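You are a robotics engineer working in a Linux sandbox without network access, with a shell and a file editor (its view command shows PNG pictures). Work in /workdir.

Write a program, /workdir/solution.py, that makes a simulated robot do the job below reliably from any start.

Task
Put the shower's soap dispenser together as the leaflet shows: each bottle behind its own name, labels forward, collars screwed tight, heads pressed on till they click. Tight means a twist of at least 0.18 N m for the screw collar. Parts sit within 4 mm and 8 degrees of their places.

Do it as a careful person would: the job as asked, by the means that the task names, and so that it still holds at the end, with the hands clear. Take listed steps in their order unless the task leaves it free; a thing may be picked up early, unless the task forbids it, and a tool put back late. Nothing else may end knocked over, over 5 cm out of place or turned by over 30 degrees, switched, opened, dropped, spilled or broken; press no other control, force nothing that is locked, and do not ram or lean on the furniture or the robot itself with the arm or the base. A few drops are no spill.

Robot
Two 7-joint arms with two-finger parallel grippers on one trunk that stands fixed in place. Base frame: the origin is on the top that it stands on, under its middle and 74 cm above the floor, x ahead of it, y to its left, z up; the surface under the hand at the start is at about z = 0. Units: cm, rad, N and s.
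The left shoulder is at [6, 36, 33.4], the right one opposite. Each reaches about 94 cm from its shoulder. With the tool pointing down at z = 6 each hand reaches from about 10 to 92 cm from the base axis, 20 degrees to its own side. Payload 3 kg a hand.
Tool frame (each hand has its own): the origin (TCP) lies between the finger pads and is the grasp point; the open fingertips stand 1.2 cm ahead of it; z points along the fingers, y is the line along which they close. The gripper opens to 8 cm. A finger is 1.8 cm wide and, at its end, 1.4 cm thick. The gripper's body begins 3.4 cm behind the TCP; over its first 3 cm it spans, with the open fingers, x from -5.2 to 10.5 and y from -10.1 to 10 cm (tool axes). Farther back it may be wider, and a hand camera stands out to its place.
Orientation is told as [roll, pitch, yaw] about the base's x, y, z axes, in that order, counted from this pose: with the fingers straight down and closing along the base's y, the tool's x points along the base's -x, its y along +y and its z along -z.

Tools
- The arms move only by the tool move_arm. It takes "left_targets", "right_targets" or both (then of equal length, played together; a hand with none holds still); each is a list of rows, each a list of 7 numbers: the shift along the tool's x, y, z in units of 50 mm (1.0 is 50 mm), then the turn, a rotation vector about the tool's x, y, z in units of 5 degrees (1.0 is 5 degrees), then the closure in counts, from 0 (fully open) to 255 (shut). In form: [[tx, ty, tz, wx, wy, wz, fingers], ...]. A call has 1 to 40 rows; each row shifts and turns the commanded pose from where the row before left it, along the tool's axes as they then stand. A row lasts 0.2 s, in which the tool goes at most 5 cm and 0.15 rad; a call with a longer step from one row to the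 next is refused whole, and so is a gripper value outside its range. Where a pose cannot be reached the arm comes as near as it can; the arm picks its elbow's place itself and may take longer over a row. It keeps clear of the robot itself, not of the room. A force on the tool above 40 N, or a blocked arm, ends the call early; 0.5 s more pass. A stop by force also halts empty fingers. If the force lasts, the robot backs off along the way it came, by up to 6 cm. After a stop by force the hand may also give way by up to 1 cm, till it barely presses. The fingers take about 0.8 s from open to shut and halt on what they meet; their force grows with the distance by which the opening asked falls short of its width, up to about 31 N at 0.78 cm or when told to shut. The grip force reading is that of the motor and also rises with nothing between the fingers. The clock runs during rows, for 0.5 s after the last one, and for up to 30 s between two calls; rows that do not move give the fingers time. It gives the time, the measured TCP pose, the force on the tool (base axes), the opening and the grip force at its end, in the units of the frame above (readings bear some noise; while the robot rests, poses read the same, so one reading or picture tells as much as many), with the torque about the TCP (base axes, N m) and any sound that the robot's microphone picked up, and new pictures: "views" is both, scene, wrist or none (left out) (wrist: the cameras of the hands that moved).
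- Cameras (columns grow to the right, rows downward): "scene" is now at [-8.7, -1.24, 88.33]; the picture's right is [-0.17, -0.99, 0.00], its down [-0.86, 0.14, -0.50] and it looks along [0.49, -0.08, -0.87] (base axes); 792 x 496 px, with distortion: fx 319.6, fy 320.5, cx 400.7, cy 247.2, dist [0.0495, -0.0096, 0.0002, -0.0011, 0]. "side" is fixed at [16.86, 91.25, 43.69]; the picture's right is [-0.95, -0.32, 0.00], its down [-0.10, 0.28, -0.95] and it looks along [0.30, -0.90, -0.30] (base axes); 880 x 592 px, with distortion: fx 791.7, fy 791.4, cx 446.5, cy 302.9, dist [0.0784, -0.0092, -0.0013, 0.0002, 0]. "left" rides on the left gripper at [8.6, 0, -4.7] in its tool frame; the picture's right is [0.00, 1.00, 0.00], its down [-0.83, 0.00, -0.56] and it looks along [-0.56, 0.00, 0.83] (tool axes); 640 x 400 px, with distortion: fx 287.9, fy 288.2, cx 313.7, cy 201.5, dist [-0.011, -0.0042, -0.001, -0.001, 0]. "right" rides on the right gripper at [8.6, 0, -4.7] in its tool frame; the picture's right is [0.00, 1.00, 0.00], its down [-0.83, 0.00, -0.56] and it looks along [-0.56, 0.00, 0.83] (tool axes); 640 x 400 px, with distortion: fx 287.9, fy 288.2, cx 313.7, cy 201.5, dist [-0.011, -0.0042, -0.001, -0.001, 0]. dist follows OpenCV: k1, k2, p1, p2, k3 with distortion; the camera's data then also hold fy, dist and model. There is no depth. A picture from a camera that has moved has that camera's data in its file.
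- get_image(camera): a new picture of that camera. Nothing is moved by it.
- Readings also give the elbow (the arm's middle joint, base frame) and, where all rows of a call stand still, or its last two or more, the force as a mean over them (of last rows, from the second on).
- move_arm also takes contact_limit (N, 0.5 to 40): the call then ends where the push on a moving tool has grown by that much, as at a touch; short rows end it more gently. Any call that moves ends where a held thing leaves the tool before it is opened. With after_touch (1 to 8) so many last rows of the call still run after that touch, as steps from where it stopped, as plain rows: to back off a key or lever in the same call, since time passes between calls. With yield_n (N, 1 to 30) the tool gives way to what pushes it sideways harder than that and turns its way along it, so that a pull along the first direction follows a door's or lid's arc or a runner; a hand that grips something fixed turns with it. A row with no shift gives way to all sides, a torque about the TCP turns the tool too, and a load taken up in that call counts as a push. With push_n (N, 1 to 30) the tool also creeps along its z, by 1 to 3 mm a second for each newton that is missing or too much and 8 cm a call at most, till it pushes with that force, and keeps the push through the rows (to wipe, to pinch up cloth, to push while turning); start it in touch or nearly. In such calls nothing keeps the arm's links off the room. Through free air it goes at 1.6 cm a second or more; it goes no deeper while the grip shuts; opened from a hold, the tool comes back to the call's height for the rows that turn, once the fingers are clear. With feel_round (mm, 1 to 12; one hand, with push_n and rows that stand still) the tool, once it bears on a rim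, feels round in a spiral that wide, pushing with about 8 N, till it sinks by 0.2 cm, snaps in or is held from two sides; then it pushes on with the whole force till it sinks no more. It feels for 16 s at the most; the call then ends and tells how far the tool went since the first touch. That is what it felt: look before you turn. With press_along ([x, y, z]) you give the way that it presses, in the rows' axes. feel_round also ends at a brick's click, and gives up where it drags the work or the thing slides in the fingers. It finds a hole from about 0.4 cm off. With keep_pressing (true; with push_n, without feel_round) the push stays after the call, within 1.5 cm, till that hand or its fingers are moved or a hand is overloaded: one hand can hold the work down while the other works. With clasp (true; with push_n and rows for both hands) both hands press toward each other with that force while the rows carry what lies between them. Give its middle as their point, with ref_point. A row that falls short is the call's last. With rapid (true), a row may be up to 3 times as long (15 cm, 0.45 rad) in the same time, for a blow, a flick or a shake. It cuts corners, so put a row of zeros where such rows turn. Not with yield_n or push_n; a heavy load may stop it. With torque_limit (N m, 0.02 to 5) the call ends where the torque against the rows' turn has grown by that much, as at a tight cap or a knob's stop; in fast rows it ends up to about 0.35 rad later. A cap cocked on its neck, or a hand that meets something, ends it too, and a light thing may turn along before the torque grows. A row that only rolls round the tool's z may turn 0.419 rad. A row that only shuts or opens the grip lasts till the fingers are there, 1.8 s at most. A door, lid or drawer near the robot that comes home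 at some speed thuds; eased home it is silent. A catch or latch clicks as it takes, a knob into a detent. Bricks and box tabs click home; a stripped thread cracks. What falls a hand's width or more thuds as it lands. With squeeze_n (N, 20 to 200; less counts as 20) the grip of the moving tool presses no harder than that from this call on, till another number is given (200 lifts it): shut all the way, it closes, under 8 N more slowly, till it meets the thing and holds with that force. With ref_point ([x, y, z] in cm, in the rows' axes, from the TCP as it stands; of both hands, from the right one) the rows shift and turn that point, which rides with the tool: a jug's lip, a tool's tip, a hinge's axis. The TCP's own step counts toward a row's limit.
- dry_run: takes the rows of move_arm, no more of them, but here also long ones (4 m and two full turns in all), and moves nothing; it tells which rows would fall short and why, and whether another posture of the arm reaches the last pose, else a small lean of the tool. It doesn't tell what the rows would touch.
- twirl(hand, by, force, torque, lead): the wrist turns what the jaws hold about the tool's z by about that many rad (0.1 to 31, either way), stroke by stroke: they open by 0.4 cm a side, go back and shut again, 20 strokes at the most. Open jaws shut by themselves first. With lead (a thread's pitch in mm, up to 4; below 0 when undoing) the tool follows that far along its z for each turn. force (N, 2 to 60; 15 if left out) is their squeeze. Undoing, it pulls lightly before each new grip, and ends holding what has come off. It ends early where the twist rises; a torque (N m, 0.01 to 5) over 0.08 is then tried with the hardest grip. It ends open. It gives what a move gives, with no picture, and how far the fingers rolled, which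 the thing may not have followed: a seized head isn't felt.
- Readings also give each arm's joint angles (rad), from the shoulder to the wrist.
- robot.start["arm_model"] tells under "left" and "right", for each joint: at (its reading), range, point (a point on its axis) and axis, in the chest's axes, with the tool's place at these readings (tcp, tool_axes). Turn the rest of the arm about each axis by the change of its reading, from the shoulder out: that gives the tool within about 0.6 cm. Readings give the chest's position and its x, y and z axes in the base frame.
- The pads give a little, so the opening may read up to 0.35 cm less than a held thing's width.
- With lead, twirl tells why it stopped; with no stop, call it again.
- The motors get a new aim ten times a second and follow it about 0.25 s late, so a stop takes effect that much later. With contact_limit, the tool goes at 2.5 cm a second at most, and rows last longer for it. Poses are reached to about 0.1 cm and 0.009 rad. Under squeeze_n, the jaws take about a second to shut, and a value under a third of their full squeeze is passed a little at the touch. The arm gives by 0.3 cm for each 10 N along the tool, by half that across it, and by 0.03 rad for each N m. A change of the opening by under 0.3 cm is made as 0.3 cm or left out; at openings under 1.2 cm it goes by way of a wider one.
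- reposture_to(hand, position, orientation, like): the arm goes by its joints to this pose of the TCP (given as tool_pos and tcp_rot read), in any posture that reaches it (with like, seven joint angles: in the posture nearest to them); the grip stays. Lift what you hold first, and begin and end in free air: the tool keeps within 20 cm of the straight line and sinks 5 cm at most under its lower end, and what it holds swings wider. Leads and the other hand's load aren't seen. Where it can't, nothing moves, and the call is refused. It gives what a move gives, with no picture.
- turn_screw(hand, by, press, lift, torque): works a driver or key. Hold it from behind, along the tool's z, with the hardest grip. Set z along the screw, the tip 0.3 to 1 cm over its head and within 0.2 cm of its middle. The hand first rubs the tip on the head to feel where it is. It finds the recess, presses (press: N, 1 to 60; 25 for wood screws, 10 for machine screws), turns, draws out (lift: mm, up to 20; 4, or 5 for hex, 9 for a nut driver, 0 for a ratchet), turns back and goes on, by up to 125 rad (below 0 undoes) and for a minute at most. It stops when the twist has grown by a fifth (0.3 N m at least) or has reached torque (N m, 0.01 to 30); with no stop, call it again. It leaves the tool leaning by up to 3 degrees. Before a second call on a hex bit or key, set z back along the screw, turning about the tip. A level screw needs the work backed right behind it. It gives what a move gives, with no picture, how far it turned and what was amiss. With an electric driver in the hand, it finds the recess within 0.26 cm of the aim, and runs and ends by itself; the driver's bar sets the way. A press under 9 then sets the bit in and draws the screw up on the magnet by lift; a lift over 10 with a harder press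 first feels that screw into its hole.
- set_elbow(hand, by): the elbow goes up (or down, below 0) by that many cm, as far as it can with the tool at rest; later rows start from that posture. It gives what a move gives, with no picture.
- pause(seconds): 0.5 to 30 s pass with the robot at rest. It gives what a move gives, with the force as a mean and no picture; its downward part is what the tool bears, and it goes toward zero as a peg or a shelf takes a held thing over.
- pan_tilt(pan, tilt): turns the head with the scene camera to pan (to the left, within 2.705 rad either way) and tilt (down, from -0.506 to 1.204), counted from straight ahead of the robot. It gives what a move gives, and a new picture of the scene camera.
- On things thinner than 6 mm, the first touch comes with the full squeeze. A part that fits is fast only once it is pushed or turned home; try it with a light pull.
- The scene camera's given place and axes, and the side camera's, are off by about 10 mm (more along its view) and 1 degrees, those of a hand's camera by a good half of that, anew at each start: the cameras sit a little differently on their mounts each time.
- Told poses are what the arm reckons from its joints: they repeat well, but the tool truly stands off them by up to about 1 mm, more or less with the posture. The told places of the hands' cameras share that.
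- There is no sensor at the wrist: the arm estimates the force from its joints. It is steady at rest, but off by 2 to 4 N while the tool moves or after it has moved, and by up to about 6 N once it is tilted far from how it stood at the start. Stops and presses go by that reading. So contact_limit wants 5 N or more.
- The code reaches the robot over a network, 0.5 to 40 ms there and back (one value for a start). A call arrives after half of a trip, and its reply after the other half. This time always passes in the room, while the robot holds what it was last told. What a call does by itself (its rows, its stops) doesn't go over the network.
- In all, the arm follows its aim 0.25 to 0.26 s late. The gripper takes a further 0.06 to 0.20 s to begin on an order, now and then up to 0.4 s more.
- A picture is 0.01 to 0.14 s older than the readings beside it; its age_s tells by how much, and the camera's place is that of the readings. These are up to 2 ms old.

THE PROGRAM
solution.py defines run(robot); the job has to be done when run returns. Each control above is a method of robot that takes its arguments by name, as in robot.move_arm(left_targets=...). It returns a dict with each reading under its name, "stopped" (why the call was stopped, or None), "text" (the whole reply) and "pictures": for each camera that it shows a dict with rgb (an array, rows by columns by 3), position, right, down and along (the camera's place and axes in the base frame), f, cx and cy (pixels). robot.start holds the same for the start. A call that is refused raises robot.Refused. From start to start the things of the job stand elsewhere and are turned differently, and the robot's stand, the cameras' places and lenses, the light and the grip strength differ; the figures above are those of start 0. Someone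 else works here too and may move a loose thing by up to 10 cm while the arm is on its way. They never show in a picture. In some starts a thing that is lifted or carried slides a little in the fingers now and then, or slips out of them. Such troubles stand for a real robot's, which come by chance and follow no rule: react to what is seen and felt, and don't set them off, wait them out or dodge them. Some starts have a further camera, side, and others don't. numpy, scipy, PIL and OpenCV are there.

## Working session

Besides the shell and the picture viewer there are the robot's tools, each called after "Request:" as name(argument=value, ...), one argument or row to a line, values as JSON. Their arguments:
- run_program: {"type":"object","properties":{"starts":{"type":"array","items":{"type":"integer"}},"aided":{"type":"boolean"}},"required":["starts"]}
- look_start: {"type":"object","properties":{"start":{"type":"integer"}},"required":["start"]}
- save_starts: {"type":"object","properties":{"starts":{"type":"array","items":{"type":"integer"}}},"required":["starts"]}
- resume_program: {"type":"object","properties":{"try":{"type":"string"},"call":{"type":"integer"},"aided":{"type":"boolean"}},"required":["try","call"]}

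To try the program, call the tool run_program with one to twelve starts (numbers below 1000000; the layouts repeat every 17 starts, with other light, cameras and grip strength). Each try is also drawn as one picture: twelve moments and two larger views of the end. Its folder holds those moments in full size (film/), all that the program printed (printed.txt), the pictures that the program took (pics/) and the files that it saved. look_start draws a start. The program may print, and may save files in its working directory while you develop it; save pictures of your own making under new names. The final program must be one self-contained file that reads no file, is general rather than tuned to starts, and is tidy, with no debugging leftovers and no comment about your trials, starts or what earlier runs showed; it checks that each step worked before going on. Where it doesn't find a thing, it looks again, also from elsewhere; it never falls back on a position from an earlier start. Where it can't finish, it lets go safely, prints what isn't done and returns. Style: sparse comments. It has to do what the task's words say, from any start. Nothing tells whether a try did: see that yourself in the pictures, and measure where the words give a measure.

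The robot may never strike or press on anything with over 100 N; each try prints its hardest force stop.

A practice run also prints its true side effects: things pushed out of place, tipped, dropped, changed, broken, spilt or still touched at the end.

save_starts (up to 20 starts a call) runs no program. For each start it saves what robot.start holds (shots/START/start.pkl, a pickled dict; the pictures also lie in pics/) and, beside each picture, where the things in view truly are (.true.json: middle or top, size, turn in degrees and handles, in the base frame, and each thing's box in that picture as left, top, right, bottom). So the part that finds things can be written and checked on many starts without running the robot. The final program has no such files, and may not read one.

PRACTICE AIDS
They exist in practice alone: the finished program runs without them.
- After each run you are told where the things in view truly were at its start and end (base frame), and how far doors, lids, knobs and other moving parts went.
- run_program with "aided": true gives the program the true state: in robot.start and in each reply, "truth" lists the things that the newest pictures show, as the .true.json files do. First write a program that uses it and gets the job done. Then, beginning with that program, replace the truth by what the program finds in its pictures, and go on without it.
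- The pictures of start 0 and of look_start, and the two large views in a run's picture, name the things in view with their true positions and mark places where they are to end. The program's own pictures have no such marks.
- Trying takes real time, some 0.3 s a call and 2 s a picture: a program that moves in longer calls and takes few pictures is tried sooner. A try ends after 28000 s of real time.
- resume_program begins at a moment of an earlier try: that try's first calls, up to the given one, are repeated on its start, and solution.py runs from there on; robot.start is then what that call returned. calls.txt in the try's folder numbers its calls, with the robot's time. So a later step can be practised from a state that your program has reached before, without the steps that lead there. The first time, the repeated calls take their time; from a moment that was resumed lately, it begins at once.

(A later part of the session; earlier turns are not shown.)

```bash
cd /workdir && cat dev/e_*.py
```

```text
# ---------------------------------------------------------------- the job

# How far a thing may turn and sag in the fingers, and the turns in which it fits its seat.
SPIN = {"tray": 0.7, "bottle": 0.7, "pump": 0, "collar": 0, "head": 6}
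SAG = {"tray": 3.0, "bottle": 0.8, "pump": 0.8, "collar": 0.4, "head": 0.4}
FITS = {"tray": (0, 180), "bottle": (0,), "head": (0,), "pump": ANY_TURN, "collar": ANY_TURN}
RING = np.array([np.zeros(2)] + [frame(yaw=yaw)[:2, 0] for yaw in (0, 180, 60, 240, 120, 300)])
PROBES = np.vstack([0.15 * RING, 0.3 * RING])
TRIES = 4


def level(tool):
    """The level frame at the tool whose y is the fingers' closing line and whose x points to the camera."""
    return frame(*tool[:3, 3], yaw_of(tool @ frame(yaw=90)) + 90)


class Job:
    def __init__(self, robot):
        self.rig = Rig(robot)
        self.scene, self.planner = Scene(self.rig), Planner(self.rig)
        self.caddy, self.taken_as, self.task = self.scene.caddy, None, "finding the things"

    def persist(self, step, *arguments):
        """Begin a step anew till it has worked."""
        for _ in range(3 * TRIES):
            try:
                self.scene.recover()
                return step(*arguments)
            except Slipped as trouble:
                print(trouble)
                for arm in self.rig.arms:
                    arm.back_off()
        raise Stuck("it fails again and again")

    def take(self, thing, plan):
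        arm, scene, lift, fallen = plan.arm, self.scene, LIFT[thing.kind], thing.fallen

        def tool(height):
            return raised(thing.pose @ plan.grasp, height)

        arm.setbacks.append(tool(0.0))
        arm.travel(arm.aloft(tool(lift), HOVER), plan.posture)
        if not arm.can_reach(tool(lift), tool(0.0)):
            raise Slipped(f"the {arm.name} hand does not reach the {thing.name} that way")
        view = arm.look()
        if not scene.review(view, thing.pose[:3, 3], thing):
            raise Slipped(f"something near the {thing.name} has been moved")
        scene.confirm(thing, view)
        arm.grip(plan.width + WIDEN)
        there = arm.line(tool(lift), 3.0) and arm.line(tool(3.0), 3.0)
        if there:
            scene.confirm(thing, arm.look())
        if not (there and arm.line(tool(2.6), 1.0) and arm.lower(arm.pose[2, 3] - tool(0.0)[2, 3])):
            raise Slipped(f"the {arm.name} hand met something on its way to the {thing.name}")
        arm.grip(0.0)
        if abs(arm.width - plan.width + 0.1) > 0.35:
            arm.grip(plan.width + WIDEN)
            raise Slipped(f"the {arm.name} hand missed the {thing.name}")
        closing = arm.pose[:3, 1]
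        thing.set(shifted(thing.pose, (arm.pose - tool(0.0))[:3, 3] @ closing * closing), arm)
        arm.load, arm.load_width, self.taken_as = thing, arm.width, thing.place
        arm.setbacks.pop()
        arm.rise(lift, 1.5)
        if fallen:
            arm.rise(np.ptp(thing.skin[:, 2]) / 2, 1.5)
            self.see_hold(arm, arm.look(), swung=True)

    def see_hold(self, arm, view, swung=False):
        """Find how the thing sits in the fingers: at the height and tilt it was taken at, unless it has clearly slid."""
        thing, solids, pivot, taken = arm.load, self.rig.solids(arm.load), level(arm.pose), arm.pose @ self.taken_as

        def turned(angle, play, sag):
            guess = pivot @ frame(pitch=angle) @ inv(pivot) @ taken
            return fit(thing, [view], solids, guess, (play, 0.3, play, 0.4, sag, SPIN[thing.kind]), pivot)

        found = firm = turned(0, 0.35, SAG[thing.kind])
        if swung or firm.score < 0.5:
            rivals = [turned(angle, 0.8, 6) for angle in range(-84, 85, 12)]
            best = max(rivals, key=lambda rival: rival.score * rival.seen ** 0.3)
            if best.seen > firm.seen / 2 and best.score > (firm.score + 0.05 if swung else max(firm.score + 0.2, 0.65)):
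                found = best
        if found.score > 0.4:
            sunk = (taken - found.pose)[2, 3]
            slid = found is not firm or swung or abs(sunk) > 0.25
            thing.set(found.pose if slid or thing.kind == "tray" else raised(found.pose, sunk), arm)
            self.taken_as = thing.place if slid else self.taken_as

    def see_part(self, part, view):
        """Find where a part on the caddy stands within its play."""
        found = fit(part, [view], self.rig.solids(part), part.pose, (0.25, 0.25, 0, 0, 0, 0))
        if found.score > 0.45 and found.seen > 10:
            part.set(found.pose, self.caddy)

    def bring(self, arm, seats, base, under):
        """Bring the held thing over the easiest of these seats, and say where that is as the hand's camera sees it."""
        thing, entry, solids = arm.load, ENTRY[arm.load.kind] if base else 2.5, self.rig.solids(arm.load)
        rise, (seats, extra) = max(entry, RETREAT), map(np.array, zip(*seats))
        goals = base.pose @ seats if base else seats
        tools = goals @ inv(thing.place)
        costs, postures = arm.rate(tools, arm.load_width + RELEASE, solids, rise, HOVER, least=0.1)
        for i in np.flatnonzero(np.isfinite(costs)) if base else ():
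            costs[i] += 3 * hidden(carry(goals[i], thing.skin)[::3], (raised(tools[i], entry) @ MOUNT)[:3, 3], solids).mean() ** 2
        best = (costs + extra + 0.12 * np.abs(postures - arm.joints).sum(1)).argmin()
        if not np.isfinite(costs[best]):
            raise Slipped(f"the {arm.name} hand cannot bring the {thing.name} to its place")
        arm.setbacks.append(tools[best])
        arm.travel(arm.aloft(raised(tools[best], rise), HOVER), postures[best])
        goal = goals[best]
        for height in (rise, entry, entry)[:3 if base else 2]:
            view = arm.look()
            self.see_hold(arm, view)
            if not self.scene.review(view, goal[:3, 3], self.caddy):
                raise Slipped(f"something near the place of the {thing.name} has been moved")
            if base:
                self.scene.confirm(base, view, 0.15)
                goal = base.pose @ seats[best]
            if under:
                self.see_part(under, view)
                goal = shifted(goal, (under.pose - goal)[:3, 3] * [1, 1, 0])
            if not arm.line(raised(goal, height) @ inv(thing.place), 2.0):
                raise Slipped(f"the {thing.name} met something over its place")
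        return goal

    def seat(self, arm, goal, slack):
        """Lower the held thing; where it rests on a rim, lift it a little and try beside. The pose at which it went in."""
        thing, heights = arm.load, []
        for aside in PROBES:
            there = shifted(goal, level(arm.pose)[:3, :2] @ aside)
            height = thing.pose[2, 3] - goal[2, 3]
            if heights:
                arm.line(raised(there, height) @ inv(thing.place), 1.0)
            if height < 1.8 or arm.lower(height - 1.2):
                arm.lower(thing.pose[2, 3] - goal[2, 3] + slack / 2, 0.2)
            self.see_hold(arm, arm.look())
            height, ends = thing.pose[2, 3] - goal[2, 3], (carry(thing.pose, thing.skin) - carry(goal, thing.skin))[:, 2]
            heights.append(height)
            lowest = height < max(heights) - 0.12 or len(heights) > len(RING) and height < min(heights) + 0.06
            if height < (max(slack, 0.35) if lowest else slack) and np.abs(ends).max() < slack + 0.3:
                return there
            arm.rise(0.8, 1.0)
        raise Slipped(f"the {thing.name} does not go into its place")

    def press(self, arm, clicks):
        """Push a head down on its pump till one more click is heard."""
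        rest, steps = arm.read("contact_force")[2], 0
        while self.rig.clicks == clicks and arm.read("contact_force")[2] - rest < 29 and steps < 9:
            arm.push(0.25)
            steps += 1
        arm.push(-0.4)
        if self.rig.clicks == clicks:
            arm.rise(0.8, 1.0)
            raise Slipped("a head does not click")

    def clings(self, arm, part):
        """Whether the part under the held thing has come up with it."""
        view, solids = arm.look(), self.rig.solids(part, part.base)
        up, down = (fit(part, [view], solids, raised(part.pose, z), (0.2, 0.2, 0.25, 0, 0, 0)) for z in (0.8, 0.0))
        return up.score > max(down.score + 0.2, 0.5)

    def put(self, arm, seats, base=None, under=None):
        """True if the held thing is at one of the seats and let go, False if it is still held."""
        thing, clicks = arm.load, self.rig.clicks
        try:
            self.scene.recover()
            goal = self.bring(arm, seats, base, under)
            if base and thing.kind == "head":
                self.seat(arm, raised(goal, HEAD_START - HEAD_END), 0.13)
                self.press(arm, clicks)
            else:
                goal = self.seat(arm, goal, 0.25 if base else 0.7)
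        except Slipped as trouble:
            if not arm.load:
                raise
            print(trouble)
            if thing.kind == "head" and under and not self.scene.lost() and apart(thing.pose, under.pose)[0] < 5.5 and self.clings(arm, under):
                self.lay_down(arm)
                raise Stuck(f"the {thing.name} has jammed") from trouble
            arm.back_off()
            return False
        arm.setbacks.pop()
        self.release(arm, goal, base)
        return True

    def release(self, arm, goal, base):
        thing, arm.load = arm.load, None
        thing.set(goal, base)
        arm.grip(arm.load_width + RELEASE)
        arm.rise(RETREAT)

    def set_down(self, arm, stop=None):
        """Put the held thing on a free spot, as upright as it can be, or a pump in a free hole of its stand."""
        thing, stand = arm.load, self.scene.stand
        taken = [pump.place[0, 3] for pump in self.scene.pumps if pump.base is stand]
        holes = [(hole @ frame(yaw=yaw), 0.0) for hole in HOLES for yaw in ANY_TURN if all(abs(hole[0, 3] - x) > 2 for x in taken)]
        if thing.kind == "pump" and self.put(arm, holes, stand):
            return
        for _ in range(TRIES):
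            rests = self.planner.rests(thing, stop)
            if rests and self.put(arm, rests):
                break
        else:
            raise Stuck(f"the {thing.name} cannot be put down")
        if tilt_of(thing.pose) > 1 or thing.pose[2, 3] > 0.5:
            self.rig.lose(thing)
        else:
            thing.set(raised(thing.pose, -thing.pose[2, 3]))
            self.scene.confirm(thing, arm.look())

    def inspect(self, arm, part):
        """How a part that has been let go is seen to sit."""
        view, solids, spin = arm.look(), self.rig.solids(part), SPIN[part.kind] * 2
        held = fit(part, [view], solids, part.pose, (0.2, 0.2, 0.05, 0.5, 0.5, spin))
        free = fit(part, [view], solids, part.pose, (0.5, 0.5, 1.0, 4, 4, spin))
        return free if free.score > held.score + 0.15 else held

    def mount(self, things, seat, under):
        """Put one of these like things at its seat on the caddy, and give it back."""
        goal, loose = self.caddy.pose @ seat, [thing for thing in things if thing.base is not self.caddy]
        loose = [thing for thing in loose if apart(thing.pose, goal)[0] < 3] or loose
        known = not things[0].colour or self.scene.face(things[0])
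        thing, plan = self.planner.plan(loose, goal if known else None)
        arm, thing.haunts = plan.arm, [thing.pose, goal]
        self.take(thing, plan)
        seats = [(seat @ frame(yaw=yaw), 0.0) for yaw in FITS[thing.kind]]
        if not (plan.direct and any(self.put(arm, seats, self.caddy, under) for _ in range(TRIES))):
            self.set_down(arm, plan.stop)
            raise Slipped(f"the {thing.name} has been put down, to be taken anew")
        found = self.inspect(arm, thing)
        if thing.kind == "head":
            self.straighten(arm, thing, found)
        elif found.score < 0.25 or apart(found.pose, thing.pose)[0] > 0.6 or tilt_of(found.pose) > 7:
            thing.set(found.pose) if found.score > 0.45 else self.rig.lose(thing)
            raise Slipped(f"the {thing.name} does not sit in its place")
        return thing

    def straighten(self, arm, head, found):
        """Turn a head that sits askew, with the hand that has just let go of it."""
        askew = yaw_of(inv(head.pose) @ found.pose)
        if found.score > 0.5 and abs(askew) > 4.5 and arm.lower(RETREAT):
            arm.grip(0.0)
            arm.line(head.pose @ frame(yaw=-askew) @ inv(head.pose) @ arm.pose, torque_limit=0.2)
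            arm.grip(arm.load_width + RELEASE)
            arm.rise(RETREAT)
            self.inspect(arm, head)

    def grip_collar(self, collar):
        """Set a hand round a collar, along its axis, with room for the wrist to turn."""
        tools, plans = np.array([pointing(*collar.pose[:2, 3], COLLAR_START + 2.3, yaw) for yaw in ANY_TURN]), []
        for arm in self.rig.arms:
            costs, postures = arm.rate(tools, 4.6, self.rig.solids(collar), RETREAT, HOVER, least=0.1)
            costs = costs + 0.3 * np.abs(postures[:, 6] + 0.8) + 0.1 * np.abs(postures - arm.joints).sum(1)
            plans.append((costs.min(), arm, tools[costs.argmin()], postures[costs.argmin()]))
        cost, arm, tool, posture = min(plans, key=lambda plan: plan[0])
        if not np.isfinite(cost):
            raise Stuck("no hand reaches the collar from above")
        arm.setbacks.append(tool)
        arm.travel(raised(tool, RETREAT), posture)
        arm.grip(4.6)
        for _ in range(2):
            view = arm.look()
            self.scene.confirm(self.caddy, view, 0.15)
            self.see_part(collar, view)
            tool = shifted(tool, (collar.pose - tool)[:3, 3] * [1, 1, 0])
            there = arm.line(raised(tool, 3.5), 2.0)
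        if not (there and arm.lower(arm.pose[2, 3] - tool[2, 3])):
            raise Slipped(f"the {arm.name} hand met something on its way to the collar")
        arm.setbacks.pop()
        return arm

    def twirl(self, arm, by, **options):
        reply = self.rig.call("twirl", hand=arm.name, by=by, lead=10 * THREAD_LEAD * np.sign(by), force=20, **options)
        arm.closure = int(255 * (1 - arm.width / 8))
        return abs(reply["fingers rolled"]), "twist" in str(reply["stopped"])

    def screw(self, collar):
        arm, rolled = self.grip_collar(collar), 0.0
        for by, torque in [(21.0, 0.25)] + 4 * [(3.0, 0.25)] + 4 * [(3.0, 0.21)]:
            if arm.pose[2, 3] < COLLAR_END + 2.3:
                arm.rise(COLLAR_END + 2.4 - arm.pose[2, 3])
            more, tight = self.twirl(arm, by, torque=torque)
            rolled += more
            if tight:
                break
        collar.set(raised(collar.pose, COLLAR_END - collar.pose[2, 3]), self.caddy)
        arm.rise(RETREAT)
        down = self.inspect(arm, collar).pose[2, 3] < COLLAR_END + 0.45
        if tight and not down and rolled < 15 and arm.lower(RETREAT):
            self.twirl(arm, -rolled - 2)
            arm.grip(4.6)
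            collar.set(raised(collar.pose, COLLAR_START - COLLAR_END), self.caddy)
        if not (tight and (down or rolled > 15)):
            raise Slipped("a collar is not down and tight")

    def fit_on(self, things, x, y, z, under=None):
        self.task = f"putting the {things[0].name} in its place, and what comes after it"
        return self.persist(self.mount, things, frame(x, y, z), under)

    def fit_bottles(self):
        """Stand each bottle behind its name, and once more if its front is then seen to be bare."""
        scene = self.scene
        bottles = [scene.bottles[colour] for colour in scene.order]
        for _ in range(TRIES):
            for bottle, well in zip(bottles, WELLS):
                if bottle.base is not self.caddy:
                    self.fit_on([bottle], *well, BOTTLE_Z)
            views = scene.front_view(7.0)
            wrong = [bottle for bottle in bottles if scene.label_scores(bottle, views)[0] < 0.3]
            if not wrong:
                return bottles
            for bottle in wrong:
                scene.faced.discard(bottle)
                bottle.set(bottle.pose)
        raise Stuck("a label does not face forward")

    def run(self):
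        scene = self.scene
        views = scene.survey()
        self.persist(lambda: [scene.face(bottle, views) for bottle in scene.bottles.values()])
        self.fit_on([scene.tray], 0.0, SLOT_Y, TRAY_Z)
        bottles = self.fit_bottles()
        pumps = [self.fit_on(scene.pumps, *well, PUMP_Z, bottle) for well, bottle in zip(WELLS, bottles)]
        for well, bottle in zip(WELLS, bottles):
            collar = self.fit_on(scene.collars, *well, COLLAR_START, bottle)
            self.task = "screwing the collars tight, and what comes after it"
            self.persist(self.screw, collar)
        for well, pump in zip(WELLS, pumps):
            self.fit_on(scene.heads, *well, HEAD_END, pump)

    def leave(self):
        """Let go of what is still held, and take the hands away."""
        for arm in self.rig.arms:
            for step in (self.set_down, self.lay_down, Arm.back_off, Arm.park):
                try:
                    if arm.load or step in (Arm.back_off, Arm.park):
                        step(arm)
                except (Stuck, Slipped, self.rig.robot.Refused) as trouble:
                    print(trouble)

    def lay_down(self, arm):
        arm.lower(arm.load.floor(arm.load.pose) + 1.0)
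        self.release(arm, arm.load.pose, None)


def run(robot):
    job = Job(robot)
    try:
        job.run()
    except (Stuck, Slipped, robot.Refused) as trouble:
        print(f"Not done: {job.task}; {trouble}")
    job.leave()
```

```bash
cd /workdir && sed -n '322,329p' dev/a_model.py; sed -n '1,165p' dev/b_motion.py
```

```text
        balls += [(carry_all(tool, [[x, y, -13.5]])[:, 0], 3.0) for x, y in ((-4.4, 4.4), (-4.4, -4.4))]
        balls += [(wrist - d * fore + s * a[:, 5], 5.2) for d, s in ((0, 0), (0, 6.5), (0, -6.5), (8, 4), (8, -4))]
        balls += [(wrist - d * fore, 6.5) for d in (15, 22, 29)] + [(elbow + s * a[:, 3], 6.2) for s in (5, -5)]
        if whole:
            balls += [(shoulder + s * a[:, 1] - d * UP, 6.0) for s, d in ((7, 0), (-7, 0), (4, 8), (-4, 8))]
            balls += [(shoulder + f * (elbow - shoulder), 7.5) for f in (0.25, 0.5, 0.75)]
            balls += [(carry_all(tool, [spot])[:, 0], 4.5) for spot in ((0, 7.3, -7), (0, -7.3, -7), (7.3, 0, -6), (0, 0, -3))]
        return np.stack([b[0] for b in balls], 1), np.array([b[1] for b in balls])


# ---------------------------------------------------------------- moving

MOUNT = frame(8.57, 0.0, -4.81, pitch=-34.23) @ frame(yaw=90)
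TOUCH = 6.0
HEIGHTS = {"leaflet": 27.0, "bottle": 13.5, "tray": 6.0, "collar": 6.0, "head": 6.0}
SEEDS = [(0.0, 0.0), (0.7, 0.0), (-0.7, 0.0), (0.0, 1.3), (0.0, -1.3)]


class Stuck(Exception):
    """The job cannot go on."""


class Slipped(Exception):
    """A step has failed, and has to be begun again."""


def crowding(gap):
    return np.where(gap > 0, 1 / (np.abs(gap) + 0.3) - 0.3, np.inf)


def vantages(target, distance, yaws, leans):
    """Tool poses from which the hand's camera looks at the target."""
    poses = np.array([pointing(0, 0, 0, yaw, lean) for yaw, lean in product(yaws, leans)])
    cameras = poses @ MOUNT
    return shifted(poses, np.asarray(target) - distance * cameras[:, :3, 2] - cameras[:, :3, 3])


class Rig:
    """The robot, its latest readings and what is known of the room."""

    def __init__(self, robot):
        self.robot, self.reading, self.things, self.last_seen, self.clicks = robot, robot.start, [], {}, 0
        self.arms = [Arm(self, "left", 1), Arm(self, "right", -1)]

    def call(self, control, **arguments):
        reply = getattr(self.robot, control)(**arguments)
        if "left_tool_pos" in reply:
            self.reading = reply
        self.clicks += "snap" in str(reply.get("heard"))
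        return reply

    def solids(self, *but):
        fixed = [(block, np.eye(4)) for block in FIXTURES]
        return fixed + [solid for thing in self.things if thing not in but for solid in thing.solids()]

    def lose(self, thing):
        self.last_seen[thing] = thing.pose
        thing.set(None)

    def unknown_height(self):
        """How high the things may reach whose places are not known."""
        return max([HEIGHTS.get(thing.kind, 18.6) for thing in self.things if thing.pose is None], default=0.0)

    def obstacles(self, *but):
        height = self.unknown_height()
        return self.solids(*but) + [(Block(84, 125, 0, height, x=40), np.eye(4))] * (height > 0)

    def other(self, arm):
        return self.arms[arm is self.arms[0]]


class Arm:
    def __init__(self, rig, name, side):
        self.rig, self.name, self.chain = rig, name, Chain(rig.robot.start, name)
        self.closure, self.setbacks = 0, []
        self.load, self.load_width, self.fix = None, 0.0, np.eye(4)
        self.home = pointing(20.0, side * 88.0, 45.0, side * 75.0)
        self.home_posture = self.chain.solve(self.home[None], self.chain.guess(self.home[None]))[0][0]

    def read(self, key):
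        return self.rig.reading[f"{self.name}_{key}"]

    @property
    def pose(self):
        roll, pitch, yaw = np.degrees(self.read("tcp_rot"))
        return frame(*self.read("tool_pos"), yaw, pitch, roll) @ DOWN

    @property
    def joints(self):
        return np.array(self.read("joint angles"))

    @property
    def width(self):
        return self.read("width")

    def hand_gaps(self, poses, width, solids, loaded=False):
        blocks = PALM + fingers(width)
        skin = [PALM_SKIN] + [block.skin(0.9) for block in fingers(width)]
        if loaded and self.load:
            skin.append(carry(self.load.place, self.load.skin))
        hand = carry_all(poses, np.vstack(skin))
        tips = carry_all(inv(poses), [carry(T @ block.pose, block.half * UP) for block, T in solids])
        return np.min([clearance(hand, 0.0, solids), 10 * (hand[..., 2].min(1) - 0.1),
                       clearance(tips, 0.0, [(block, np.eye(4)) for block in blocks])], 0)

    def arm_gaps(self, postures, solids, other_posture):
        balls, radii = self.chain.balls(postures)
        own, own_radii = self.chain.balls(postures, whole=True)
        theirs, their_radii = self.rig.other(self).chain.balls(other_posture[None], whole=True)
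        to_other = np.linalg.norm(own[:, :, None] - theirs, axis=-1) - own_radii[:, None] - their_radii
        return np.min([clearance(balls, radii, solids), to_other.min((1, 2)) - 3, (balls[..., 2] - radii).min(1)], 0)

    def aloft(self, T, height):
        """Poses taken up to that height, and toward where the arm is at ease."""
        rise = np.maximum(height - T[..., 2, 3:], 0.0)
        way = (T[..., :3, 3] - 12 * T[..., :3, 2] - self.chain.points[0]) * [1, 1, 0]
        radius = np.linalg.norm(way, axis=-1, keepdims=True)
        return shifted(T, rise * UP + unit(way) * np.clip(np.clip(radius, 36, 66) - radius, -rise / 2, rise / 2))

    def rate(self, poses, width, solids, rise=0.0, height=0.0, least=0.2):
        """The cost of each pose, reached from a height and straight down at last, and the posture to start in."""
        near = raised(poses, rise)
        top, parked = self.aloft(near, height), self.rig.other(self).home_posture
        path = [raised(poses, z) for z in np.linspace(0, rise, int(np.ceil(rise / 3.5)) + 1)]
        path += [near + f * (top - near) for f in (0.3, 0.65, 1.0) if (top != near).any()]
        room = np.where(np.linalg.norm(poses[:, :3, 3] - self.chain.points[1], axis=1) < 97, least + 3.0, 0.0)
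        for stage in path:
            ok = room > least
            if ok.any():
                room[ok] = np.minimum(room[ok], self.hand_gaps(stage[ok], width, solids))
        costs, postures = np.full(len(poses), np.inf), np.zeros((len(poses), 7))
        for seed in SEEDS:
            left = np.flatnonzero((room > least) & (costs > 0.8))
            if len(left):
                q, cost, gap = self.chain.guess(poses[left], *seed), 0.0, least + 3.0
                for stage, rounds in ((poses, 22), (near, 8), (top, 8)):
                    q, strain = self.chain.solve(stage[left], q, rounds)
                    cost, gap = cost + strain / 2, np.minimum(gap, self.arm_gaps(q, solids, parked))
                cost = cost + crowding(gap - least)
                better = cost < costs[left] - 0.05
                costs[left[better]], postures[left[better]] = cost[better], q[better]
        for failed in self.setbacks:
            costs += 6 * np.exp(-((poses - failed)[:, :3] ** 2 * [2, 2, 2, 0.05]).sum((1, 2)))
        return costs + crowding(room - least), postures

    def rows(self, path):
        steps = inv(path[:-1]) @ path[1:]
        turns = Rotation.from_matrix(steps[:, :3, :3]).as_rotvec(degrees=True)
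        return [[*row, self.closure] for row in (np.c_[steps[:, :3, 3], turns] / 5).tolist()]

    def send(self, rows, **options):
        return self.rig.call("move_arm", **{f"{self.name}_targets": rows}, **options)

    def still(self, count):
        return count * [[0.0] * 6 + [self.closure]]

    def look(self):
        reply = self.send(self.still(2), views="wrist")
        self.check_load()
        return View(reply["pictures"][self.name], self)

    def arrive(self, goal, reply):
        self.check_load(reply)
        distance, angle = apart(goal, self.pose)
        return not reply["stopped"] and distance < 0.7 and angle < 3

    def check_load(self, reply=None):
        if self.load and (self.width < self.load_width / 2 or reply and "left the tool" in str(reply["stopped"])):
            thing, self.load = self.load, None
            self.rig.lose(thing)
            self.grip(self.load_width + RELEASE)
            raise Slipped(f"the {thing.name} has slipped out of the {self.name} hand")
```

```bash
cd /workdir && cat dev/c_vision.py
```

```text
# ---------------------------------------------------------------- seeing

Edges = namedtuple("Edges", "points normals tints")
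Found = namedtuple("Found", "pose score seen")
TURNS = {"tray": 180, "stand": 180, "bottle": 90, "collar": 1, "pump": 1}


def sample(image, pixels):
    flat = pixels.reshape(-1, pixels.shape[-2], 2).astype(np.float32)
    values = cv2.remap(image, flat[..., 0], flat[..., 1], cv2.INTER_LINEAR, borderMode=cv2.BORDER_REPLICATE)
    return values.reshape(pixels.shape[:-1] + image.shape[2:])


def slopes(image, blur):
    """The gradient, levelled off so that a clear edge has a length of nearly one."""
    smooth = cv2.GaussianBlur(image, (0, 0), blur)
    slope = np.dstack([cv2.Sobel(smooth, cv2.CV_32F, 1, 0), cv2.Sobel(smooth, cv2.CV_32F, 0, 1)]) * (0.3 * blur + 0.15)
    return slope / np.sqrt(slope[..., :1] ** 2 + slope[..., 1:] ** 2 + np.float32(0.03))


class View:
    def __init__(self, picture, arm):
        self.arm, self.lens, self.tinted = arm, picture, {}
        self.told = shifted(np.eye(4), picture["position"])
        self.told[:3, :3] = Rotation.from_matrix(np.array([picture[k] for k in ("right", "down", "along")]).T).as_matrix()
        self.rgb = cv2.GaussianBlur(picture["rgb"].astype(np.float32), (0, 0), 0.6)
        self.tool = self.told @ inv(MOUNT)
        self.fingers = [(block, self.tool) for block in fingers(arm.width)]
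        self.free = np.ones(self.rgb.shape[:2], np.float32)
        for block, T in self.fingers:
            cv2.fillConvexPoly(self.free, cv2.convexHull(self.project(carry(T, block.corners)).astype(np.int32)), 0.0)

    @property
    def camera(self):
        return self.told @ self.arm.fix

    def image(self, tint):
        if tint not in self.tinted:
            logs = np.log(self.rgb + 20)
            self.tinted[tint] = np.dstack([logs, logs.min(2), logs.max(2)]) @ np.float32(tint)
        return self.tinted[tint]

    def project(self, points, camera=None):
        seen = carry(inv(self.camera if camera is None else camera), points)
        x, y = np.moveaxis(np.clip(seen[..., :2] / np.maximum(seen[..., 2:], 0.05), -2, 2), -1, 0)
        k1, k2, p1, p2, k3 = self.lens.get("dist", np.zeros(5))
        r = np.minimum(x * x + y * y, 2.5)
        gain = 1 + r * (k1 + r * (k2 + r * k3))
        u = self.lens["f"] * (x * gain + 2 * p1 * x * y + p2 * (r + 2 * x * x)) + self.lens["cx"]
        v = self.lens.get("fy", self.lens["f"]) * (y * gain + 2 * p2 * x * y + p1 * (r + 2 * y * y)) + self.lens["cy"]
        return np.stack([u, v], -1)

    def inside(self, pixels):
        return ((pixels > 4) & (pixels < np.array(self.rgb.shape[1::-1]) - 5)).all(-1)

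    def shows(self, points, solids):
        shown = self.inside(self.project(points))
        if shown.any():
            outside = clearance(points[shown, None], 0.0, solids) > -0.15
            shown[shown] = outside & ~hidden(points[shown], self.camera[:3, 3], solids + self.fingers)
        return shown

    def patch(self, face, xs, zs, solids):
        """The logs of red, green and blue on a face that looks along its -y, if the view shows it."""
        points = carry(face, np.array([(x, 0.0, z) for x in xs for z in zs]))
        shown = self.shows(points, solids)
        if shown.mean() > 0.4 and unit(self.camera[:3, 3] - points.mean(0)) @ -face[:3, 1] > 0.22:
            return np.log(sample(self.rgb, self.project(points[shown])) + 20).mean(0)


def outline(thing, pose, camera, spacing):
    """Points along the thing's edges, in its own frame, and the way out of it in the picture."""
    eye, parts = carry(inv(pose), camera[:3, 3]), [(np.zeros((0, 3)), np.zeros((0, 2)), np.zeros((0, 5)))]
    for block in thing.shape:
        seen = carry(inv(camera) @ pose, block.corners)
        way = eye - block.pose[:3, 3]
        facing = block.solid or (unit(way) @ block.pose[:3, 2] > 0.15 and np.linalg.norm(way) < block.within)
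        if block.tint is None or seen[:, 2].min() < 1 or not facing:
            continue
        flat = seen[:, :2] / seen[:, 2:]
        ring = cv2.convexHull(flat.astype(np.float32), returnPoints=False)[:, 0]
        sides = flat[np.roll(ring, -1)] - flat[ring]
        marks = np.r_[0, np.linalg.norm(sides, axis=1).cumsum()]
        place = np.interp(np.arange(0, 0.999 * marks[-1], max(spacing, marks[-1] / 1500)), marks, np.arange(len(marks)))
        side, part = place.astype(int), place[:, None] % 1
        a, b = ring[side], np.roll(ring, -1)[side]
        near, far = (1 - part) / seen[a, 2:], part / seen[b, 2:]
        points = (near * block.corners[a] + far * block.corners[b]) / (near + far)
        normals = unit(sides[side, ::-1] * [1, -1])
        others = [(other, np.eye(4)) for other in thing.shape if other.solid and other is not block]
        keep = ~hidden(points, eye, others, 0.03)
        if block.solid:
            keep &= ~hidden(points, 2 * points - eye, [solid for solid in others if solid[0].tint == block.tint], -0.05)
        parts.append((points[keep], normals[keep], np.tile(block.tint, (keep.sum(), 1))))
    return Edges(*map(np.vstack, zip(*parts)))


def edges_in(view, thing, pose, solids):
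    edges = outline(thing, pose, view.camera, 0.011)
    shown = view.shows(carry(pose, edges.points), solids)
    return Edges(*(column[shown] for column in edges))


def by_tint(edges):
    return [(tint, (edges.tints == tint).all(1)) for tint in set(map(tuple, edges.tints.tolist()))]


def measure(view, edges, pixels):
    """How far out from each pixel the edge truly lies, and how clear it is."""
    steps = np.arange(-4.5, 4.6, 0.5)
    probes = pixels[:, None] + steps[:, None] * edges.normals[:, None]
    levels = np.zeros(probes.shape[:2])
    for tint, some in by_tint(edges):
        levels[some] = sample(view.image(tint), probes[some])
    colours = sample(view.rgb, probes)
    clear = np.clip((levels[:, :-4] - levels[:, 4:]) / 0.09 - 0.15, 0, 1)
    steep = np.linalg.norm(colours[:, :-4] - colours[:, 4:], axis=2)
    peaks = (steep[:, 1:-1] >= steep[:, :-2]) & (steep[:, 1:-1] > steep[:, 2:])
    merit = peaks * (clear * np.sqrt(steep) * np.exp(-steps[2:-2] ** 2 / 10))[:, 1:-1]
    each, best = np.arange(len(pixels)), merit.argmax(1) + 1
    before, at, after = (steep[each, best + k] for k in (-1, 0, 1))
    shift = np.clip(0.25 * (after - before) / np.maximum(2 * at - before - after, 1e-6), -0.25, 0.25)
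    return steps[best + 2] + shift, clear[each, best] * (merit.max(1) > 0)


class Match:
    """A thing's edges in one view, and how they move with each way in which its pose is free."""

    def __init__(self, view, thing, pose, solids, pivots, freedoms):
        self.view, self.edges = view, edges_in(view, thing, pose, solids)
        points = carry(pose, self.edges.points)
        self.pixels = view.project(points)
        pivots = np.broadcast_to(pivots, (len(freedoms), 4, 4))
        nudged = [view.project(carry(T @ twist(way / 100) @ inv(T), points)) for T, way in zip(pivots, freedoms)]
        self.moves = 100 * (np.stack(nudged, -1) - self.pixels[..., None])
        self.across = np.einsum("nd,ndk->nk", self.edges.normals, self.moves)

    def scores(self, trials, blur, every):
        total = np.zeros(len(trials))
        for tint, some in by_tint(self.edges):
            some = np.flatnonzero(some)[::every]
            pixels = self.pixels[some] + np.einsum("ndk,tk->tnd", self.moves[some], trials, optimize=True)
            total -= np.einsum("tnd,nd->t", sample(slopes(self.view.image(tint), blur), pixels), self.edges.normals[some])
        return total * every


def fit(thing, views, solids, guess, doubt, pivot=None):
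    """The pose near the guess at which the thing's edges meet those in the views.

    doubt tells how far off the guess may be, along (cm) and about (degrees) the pivot's axes."""
    pivot = thing.pivot(guess) if pivot is None else pivot
    freedoms = np.diag(np.r_[doubt[:3], np.radians(doubt[3:])])[np.flatnonzero(doubt)]
    amount, reach, rounds = np.zeros(len(freedoms)), np.inf, 0
    while True:
        pose = pivot @ twist(amount @ freedoms) @ inv(pivot) @ guess
        matches = [Match(view, thing, pose, solids, pivot @ twist(amount @ freedoms), freedoms) for view in views]
        matches = [match for match in matches if len(match.pixels) > 5]
        if not matches:
            return Found(guess, 0.0, 0)
        across = np.vstack([match.across for match in matches])
        _, spread, axes = np.linalg.svd(across / np.sqrt(len(across)), full_matrices=False)
        spans = np.minimum(1.2 * spread, reach)
        if spans.max() > 1.6:
            step = next(s for s in 1.1 ** np.arange(80) if np.prod(2 * np.round(spans / s) + 1) < 2500)
            grid = [np.arange(-n, n + 1) * step for n in np.round(spans / step)]
            trials = np.array(list(product(*grid))) / np.maximum(spread, 1e-6) @ axes
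            every = len(across) // 130 + 1
            scores = sum(match.scores(trials, np.clip(0.55 * step, 0.8, 9), every) for match in matches) / len(across)
            amount = amount + trials[(scores - 0.04 * ((amount + trials) ** 2).sum(1)).argmax()]
            reach = min(1.3 * step, 0.6 * spans.max())
            continue
        offsets, clear = map(np.concatenate, zip(*(measure(m.view, m.edges, m.pixels) for m in matches)))
        if rounds == 4:
            return Found(pose, (clear * np.exp(-(offsets / 1.6) ** 4)).mean(), len(offsets))
        change = np.zeros(len(amount))
        for scale in (1.5, 0.8, 0.6):
            weights = clear / (1 + ((offsets - across @ change) / scale) ** 2) * 2 / max(len(offsets), 15)
            normal = across.T @ (weights[:, None] * across) + np.eye(len(amount))
            change = np.linalg.solve(normal, across.T @ (weights * offsets) - amount)
        amount, reach, rounds = amount + change, 0.0, rounds + 1


def scan(thing, views, region, lie):
    """Poses on the table, lying so, at which the views show something like the thing's upper edges."""
    radius = np.linalg.norm(carry(lie, thing.skin)[:, :2], axis=1).max()
    cell = float(np.clip(radius / 22, 0.22, 1.0))
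    slant = -60.0 if thing.kind == "collar" and abs(lie[2, 2]) < 0.2 else 0.0
    edges = outline(thing, lie, frame(y=slant, z=70.0, roll=180), max(radius / 400, 0.005))
    points, normals = carry(lie, edges.points), np.c_[edges.normals * [1, -1], np.zeros(len(edges.normals))]
    pad = int(radius / cell) + 3
    xs, ys = (np.arange(low - pad * cell, high + pad * cell, cell) for low, high in (region[:2], region[2:]))
    ground, shape = np.stack(np.meshgrid(xs, ys, 0.0), -1)[:, :, 0], (len(ys) - 2 * pad, len(xs) - 2 * pad)
    keys, layers = [(tuple(tint), round(z / cell) * cell) for tint, z in zip(edges.tints.tolist(), points[:, 2])], {}
    for tint, z in set(keys):
        total, count = 0.0, 0.0
        for view in views:
            pixels, grain = view.project(ground + z * UP), cell * view.lens["f"] / view.camera[2, 3]
            flat = sample(cv2.GaussianBlur(view.image(tint), (0, 0), 0.4 * grain), pixels)
            shown = view.inside(pixels) * sample(view.free, pixels)
            total, count = total + np.moveaxis(slopes(flat, 1.0), 2, 0) * shown, count + shown
        layers[tint, z] = np.ascontiguousarray(total / np.maximum(count, 1), np.float32)
    turns = TURNS.get(thing.kind, 360) if abs(lie[2, 2]) > 0.999 else 360
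    best, best_yaw = np.zeros(shape, np.float32), np.zeros(shape)
    for yaw in np.arange(0, turns, np.degrees(2.2 * cell / radius)):
        total, cells = np.zeros(shape, np.float32), np.round(carry(frame(yaw=yaw), points) / cell).astype(int) + pad
        for key, (i, j, _), (nx, ny, _) in zip(keys, cells, np.float32(carry(frame(yaw=yaw), normals))):
            layer = layers[key][:, j:j + shape[0], i:i + shape[1]]
            total -= nx * layer[0] + ny * layer[1]
        best_yaw[total > best], best = yaw, np.maximum(best, total)
    peaks = np.argwhere((best == maximum_filter(best, int(2.0 / cell) | 1)) & (best > 0.12 * len(keys)))
    return [(best[j, i] / len(keys), frame(xs[i + pad], ys[j + pad], 0.0, best_yaw[j, i]) @ lie) for j, i in peaks]


def calibrate(rig, thing, views):
    """Find how each hand's camera truly sits on its mount, from many views of one thing."""
    doubts = np.r_[np.tile(np.repeat([2.0, 0.04], 3), 2), np.tile(np.repeat([0.06, 0.002], 3), len(views)), 2.0, 2.0, 0.05]
    freedoms, solids, parts = np.vstack([-np.eye(6), np.eye(6)[[0, 1, 5]]]), rig.solids(thing), []
    for index, view in enumerate(views):
        found = fit(thing, [view], solids, thing.pose, (2, 2, 0, 0, 0, 4))
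        found = fit(thing, [view], solids, found.pose, (0.5, 0.5, 1, 2, 2, 2))
        if found.score > 0.55 and found.seen > 20:
            match = Match(view, thing, found.pose, solids, 6 * [view.camera] + 3 * [thing.pose], freedoms)
            offsets, clear = measure(view, match.edges, match.pixels)
            misses = match.pixels - view.project(carry(thing.pose, match.edges.points))
            rates, mount, own = np.zeros((len(clear), len(doubts))), 6 * rig.arms.index(view.arm), 12 + 6 * index
            rates[:, np.r_[mount:mount + 6, own:own + 6, -3:0]] = match.across[:, np.r_[:6, :9]]
            parts.append((rates, offsets + (misses * match.edges.normals).sum(1), clear * min(1, 30 / len(clear))))
    if parts:
        (rates, misses, weights), x = map(np.concatenate, zip(*parts)), np.zeros(len(doubts))
        for scale in (30, 3, 1, 0.7, 0.7):
            trust = weights / (1 + ((misses - rates @ x) / scale) ** 2)
            x = np.linalg.solve(rates.T @ (trust[:, None] * rates) + np.diag(doubts ** -2), rates.T @ (trust * misses))
        for arm, change in zip(rig.arms, x[:12].reshape(2, 6)):
            arm.fix = arm.fix @ twist(change)
        thing.set(thing.pose @ twist(x[-3:] @ freedoms[6:]))
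```

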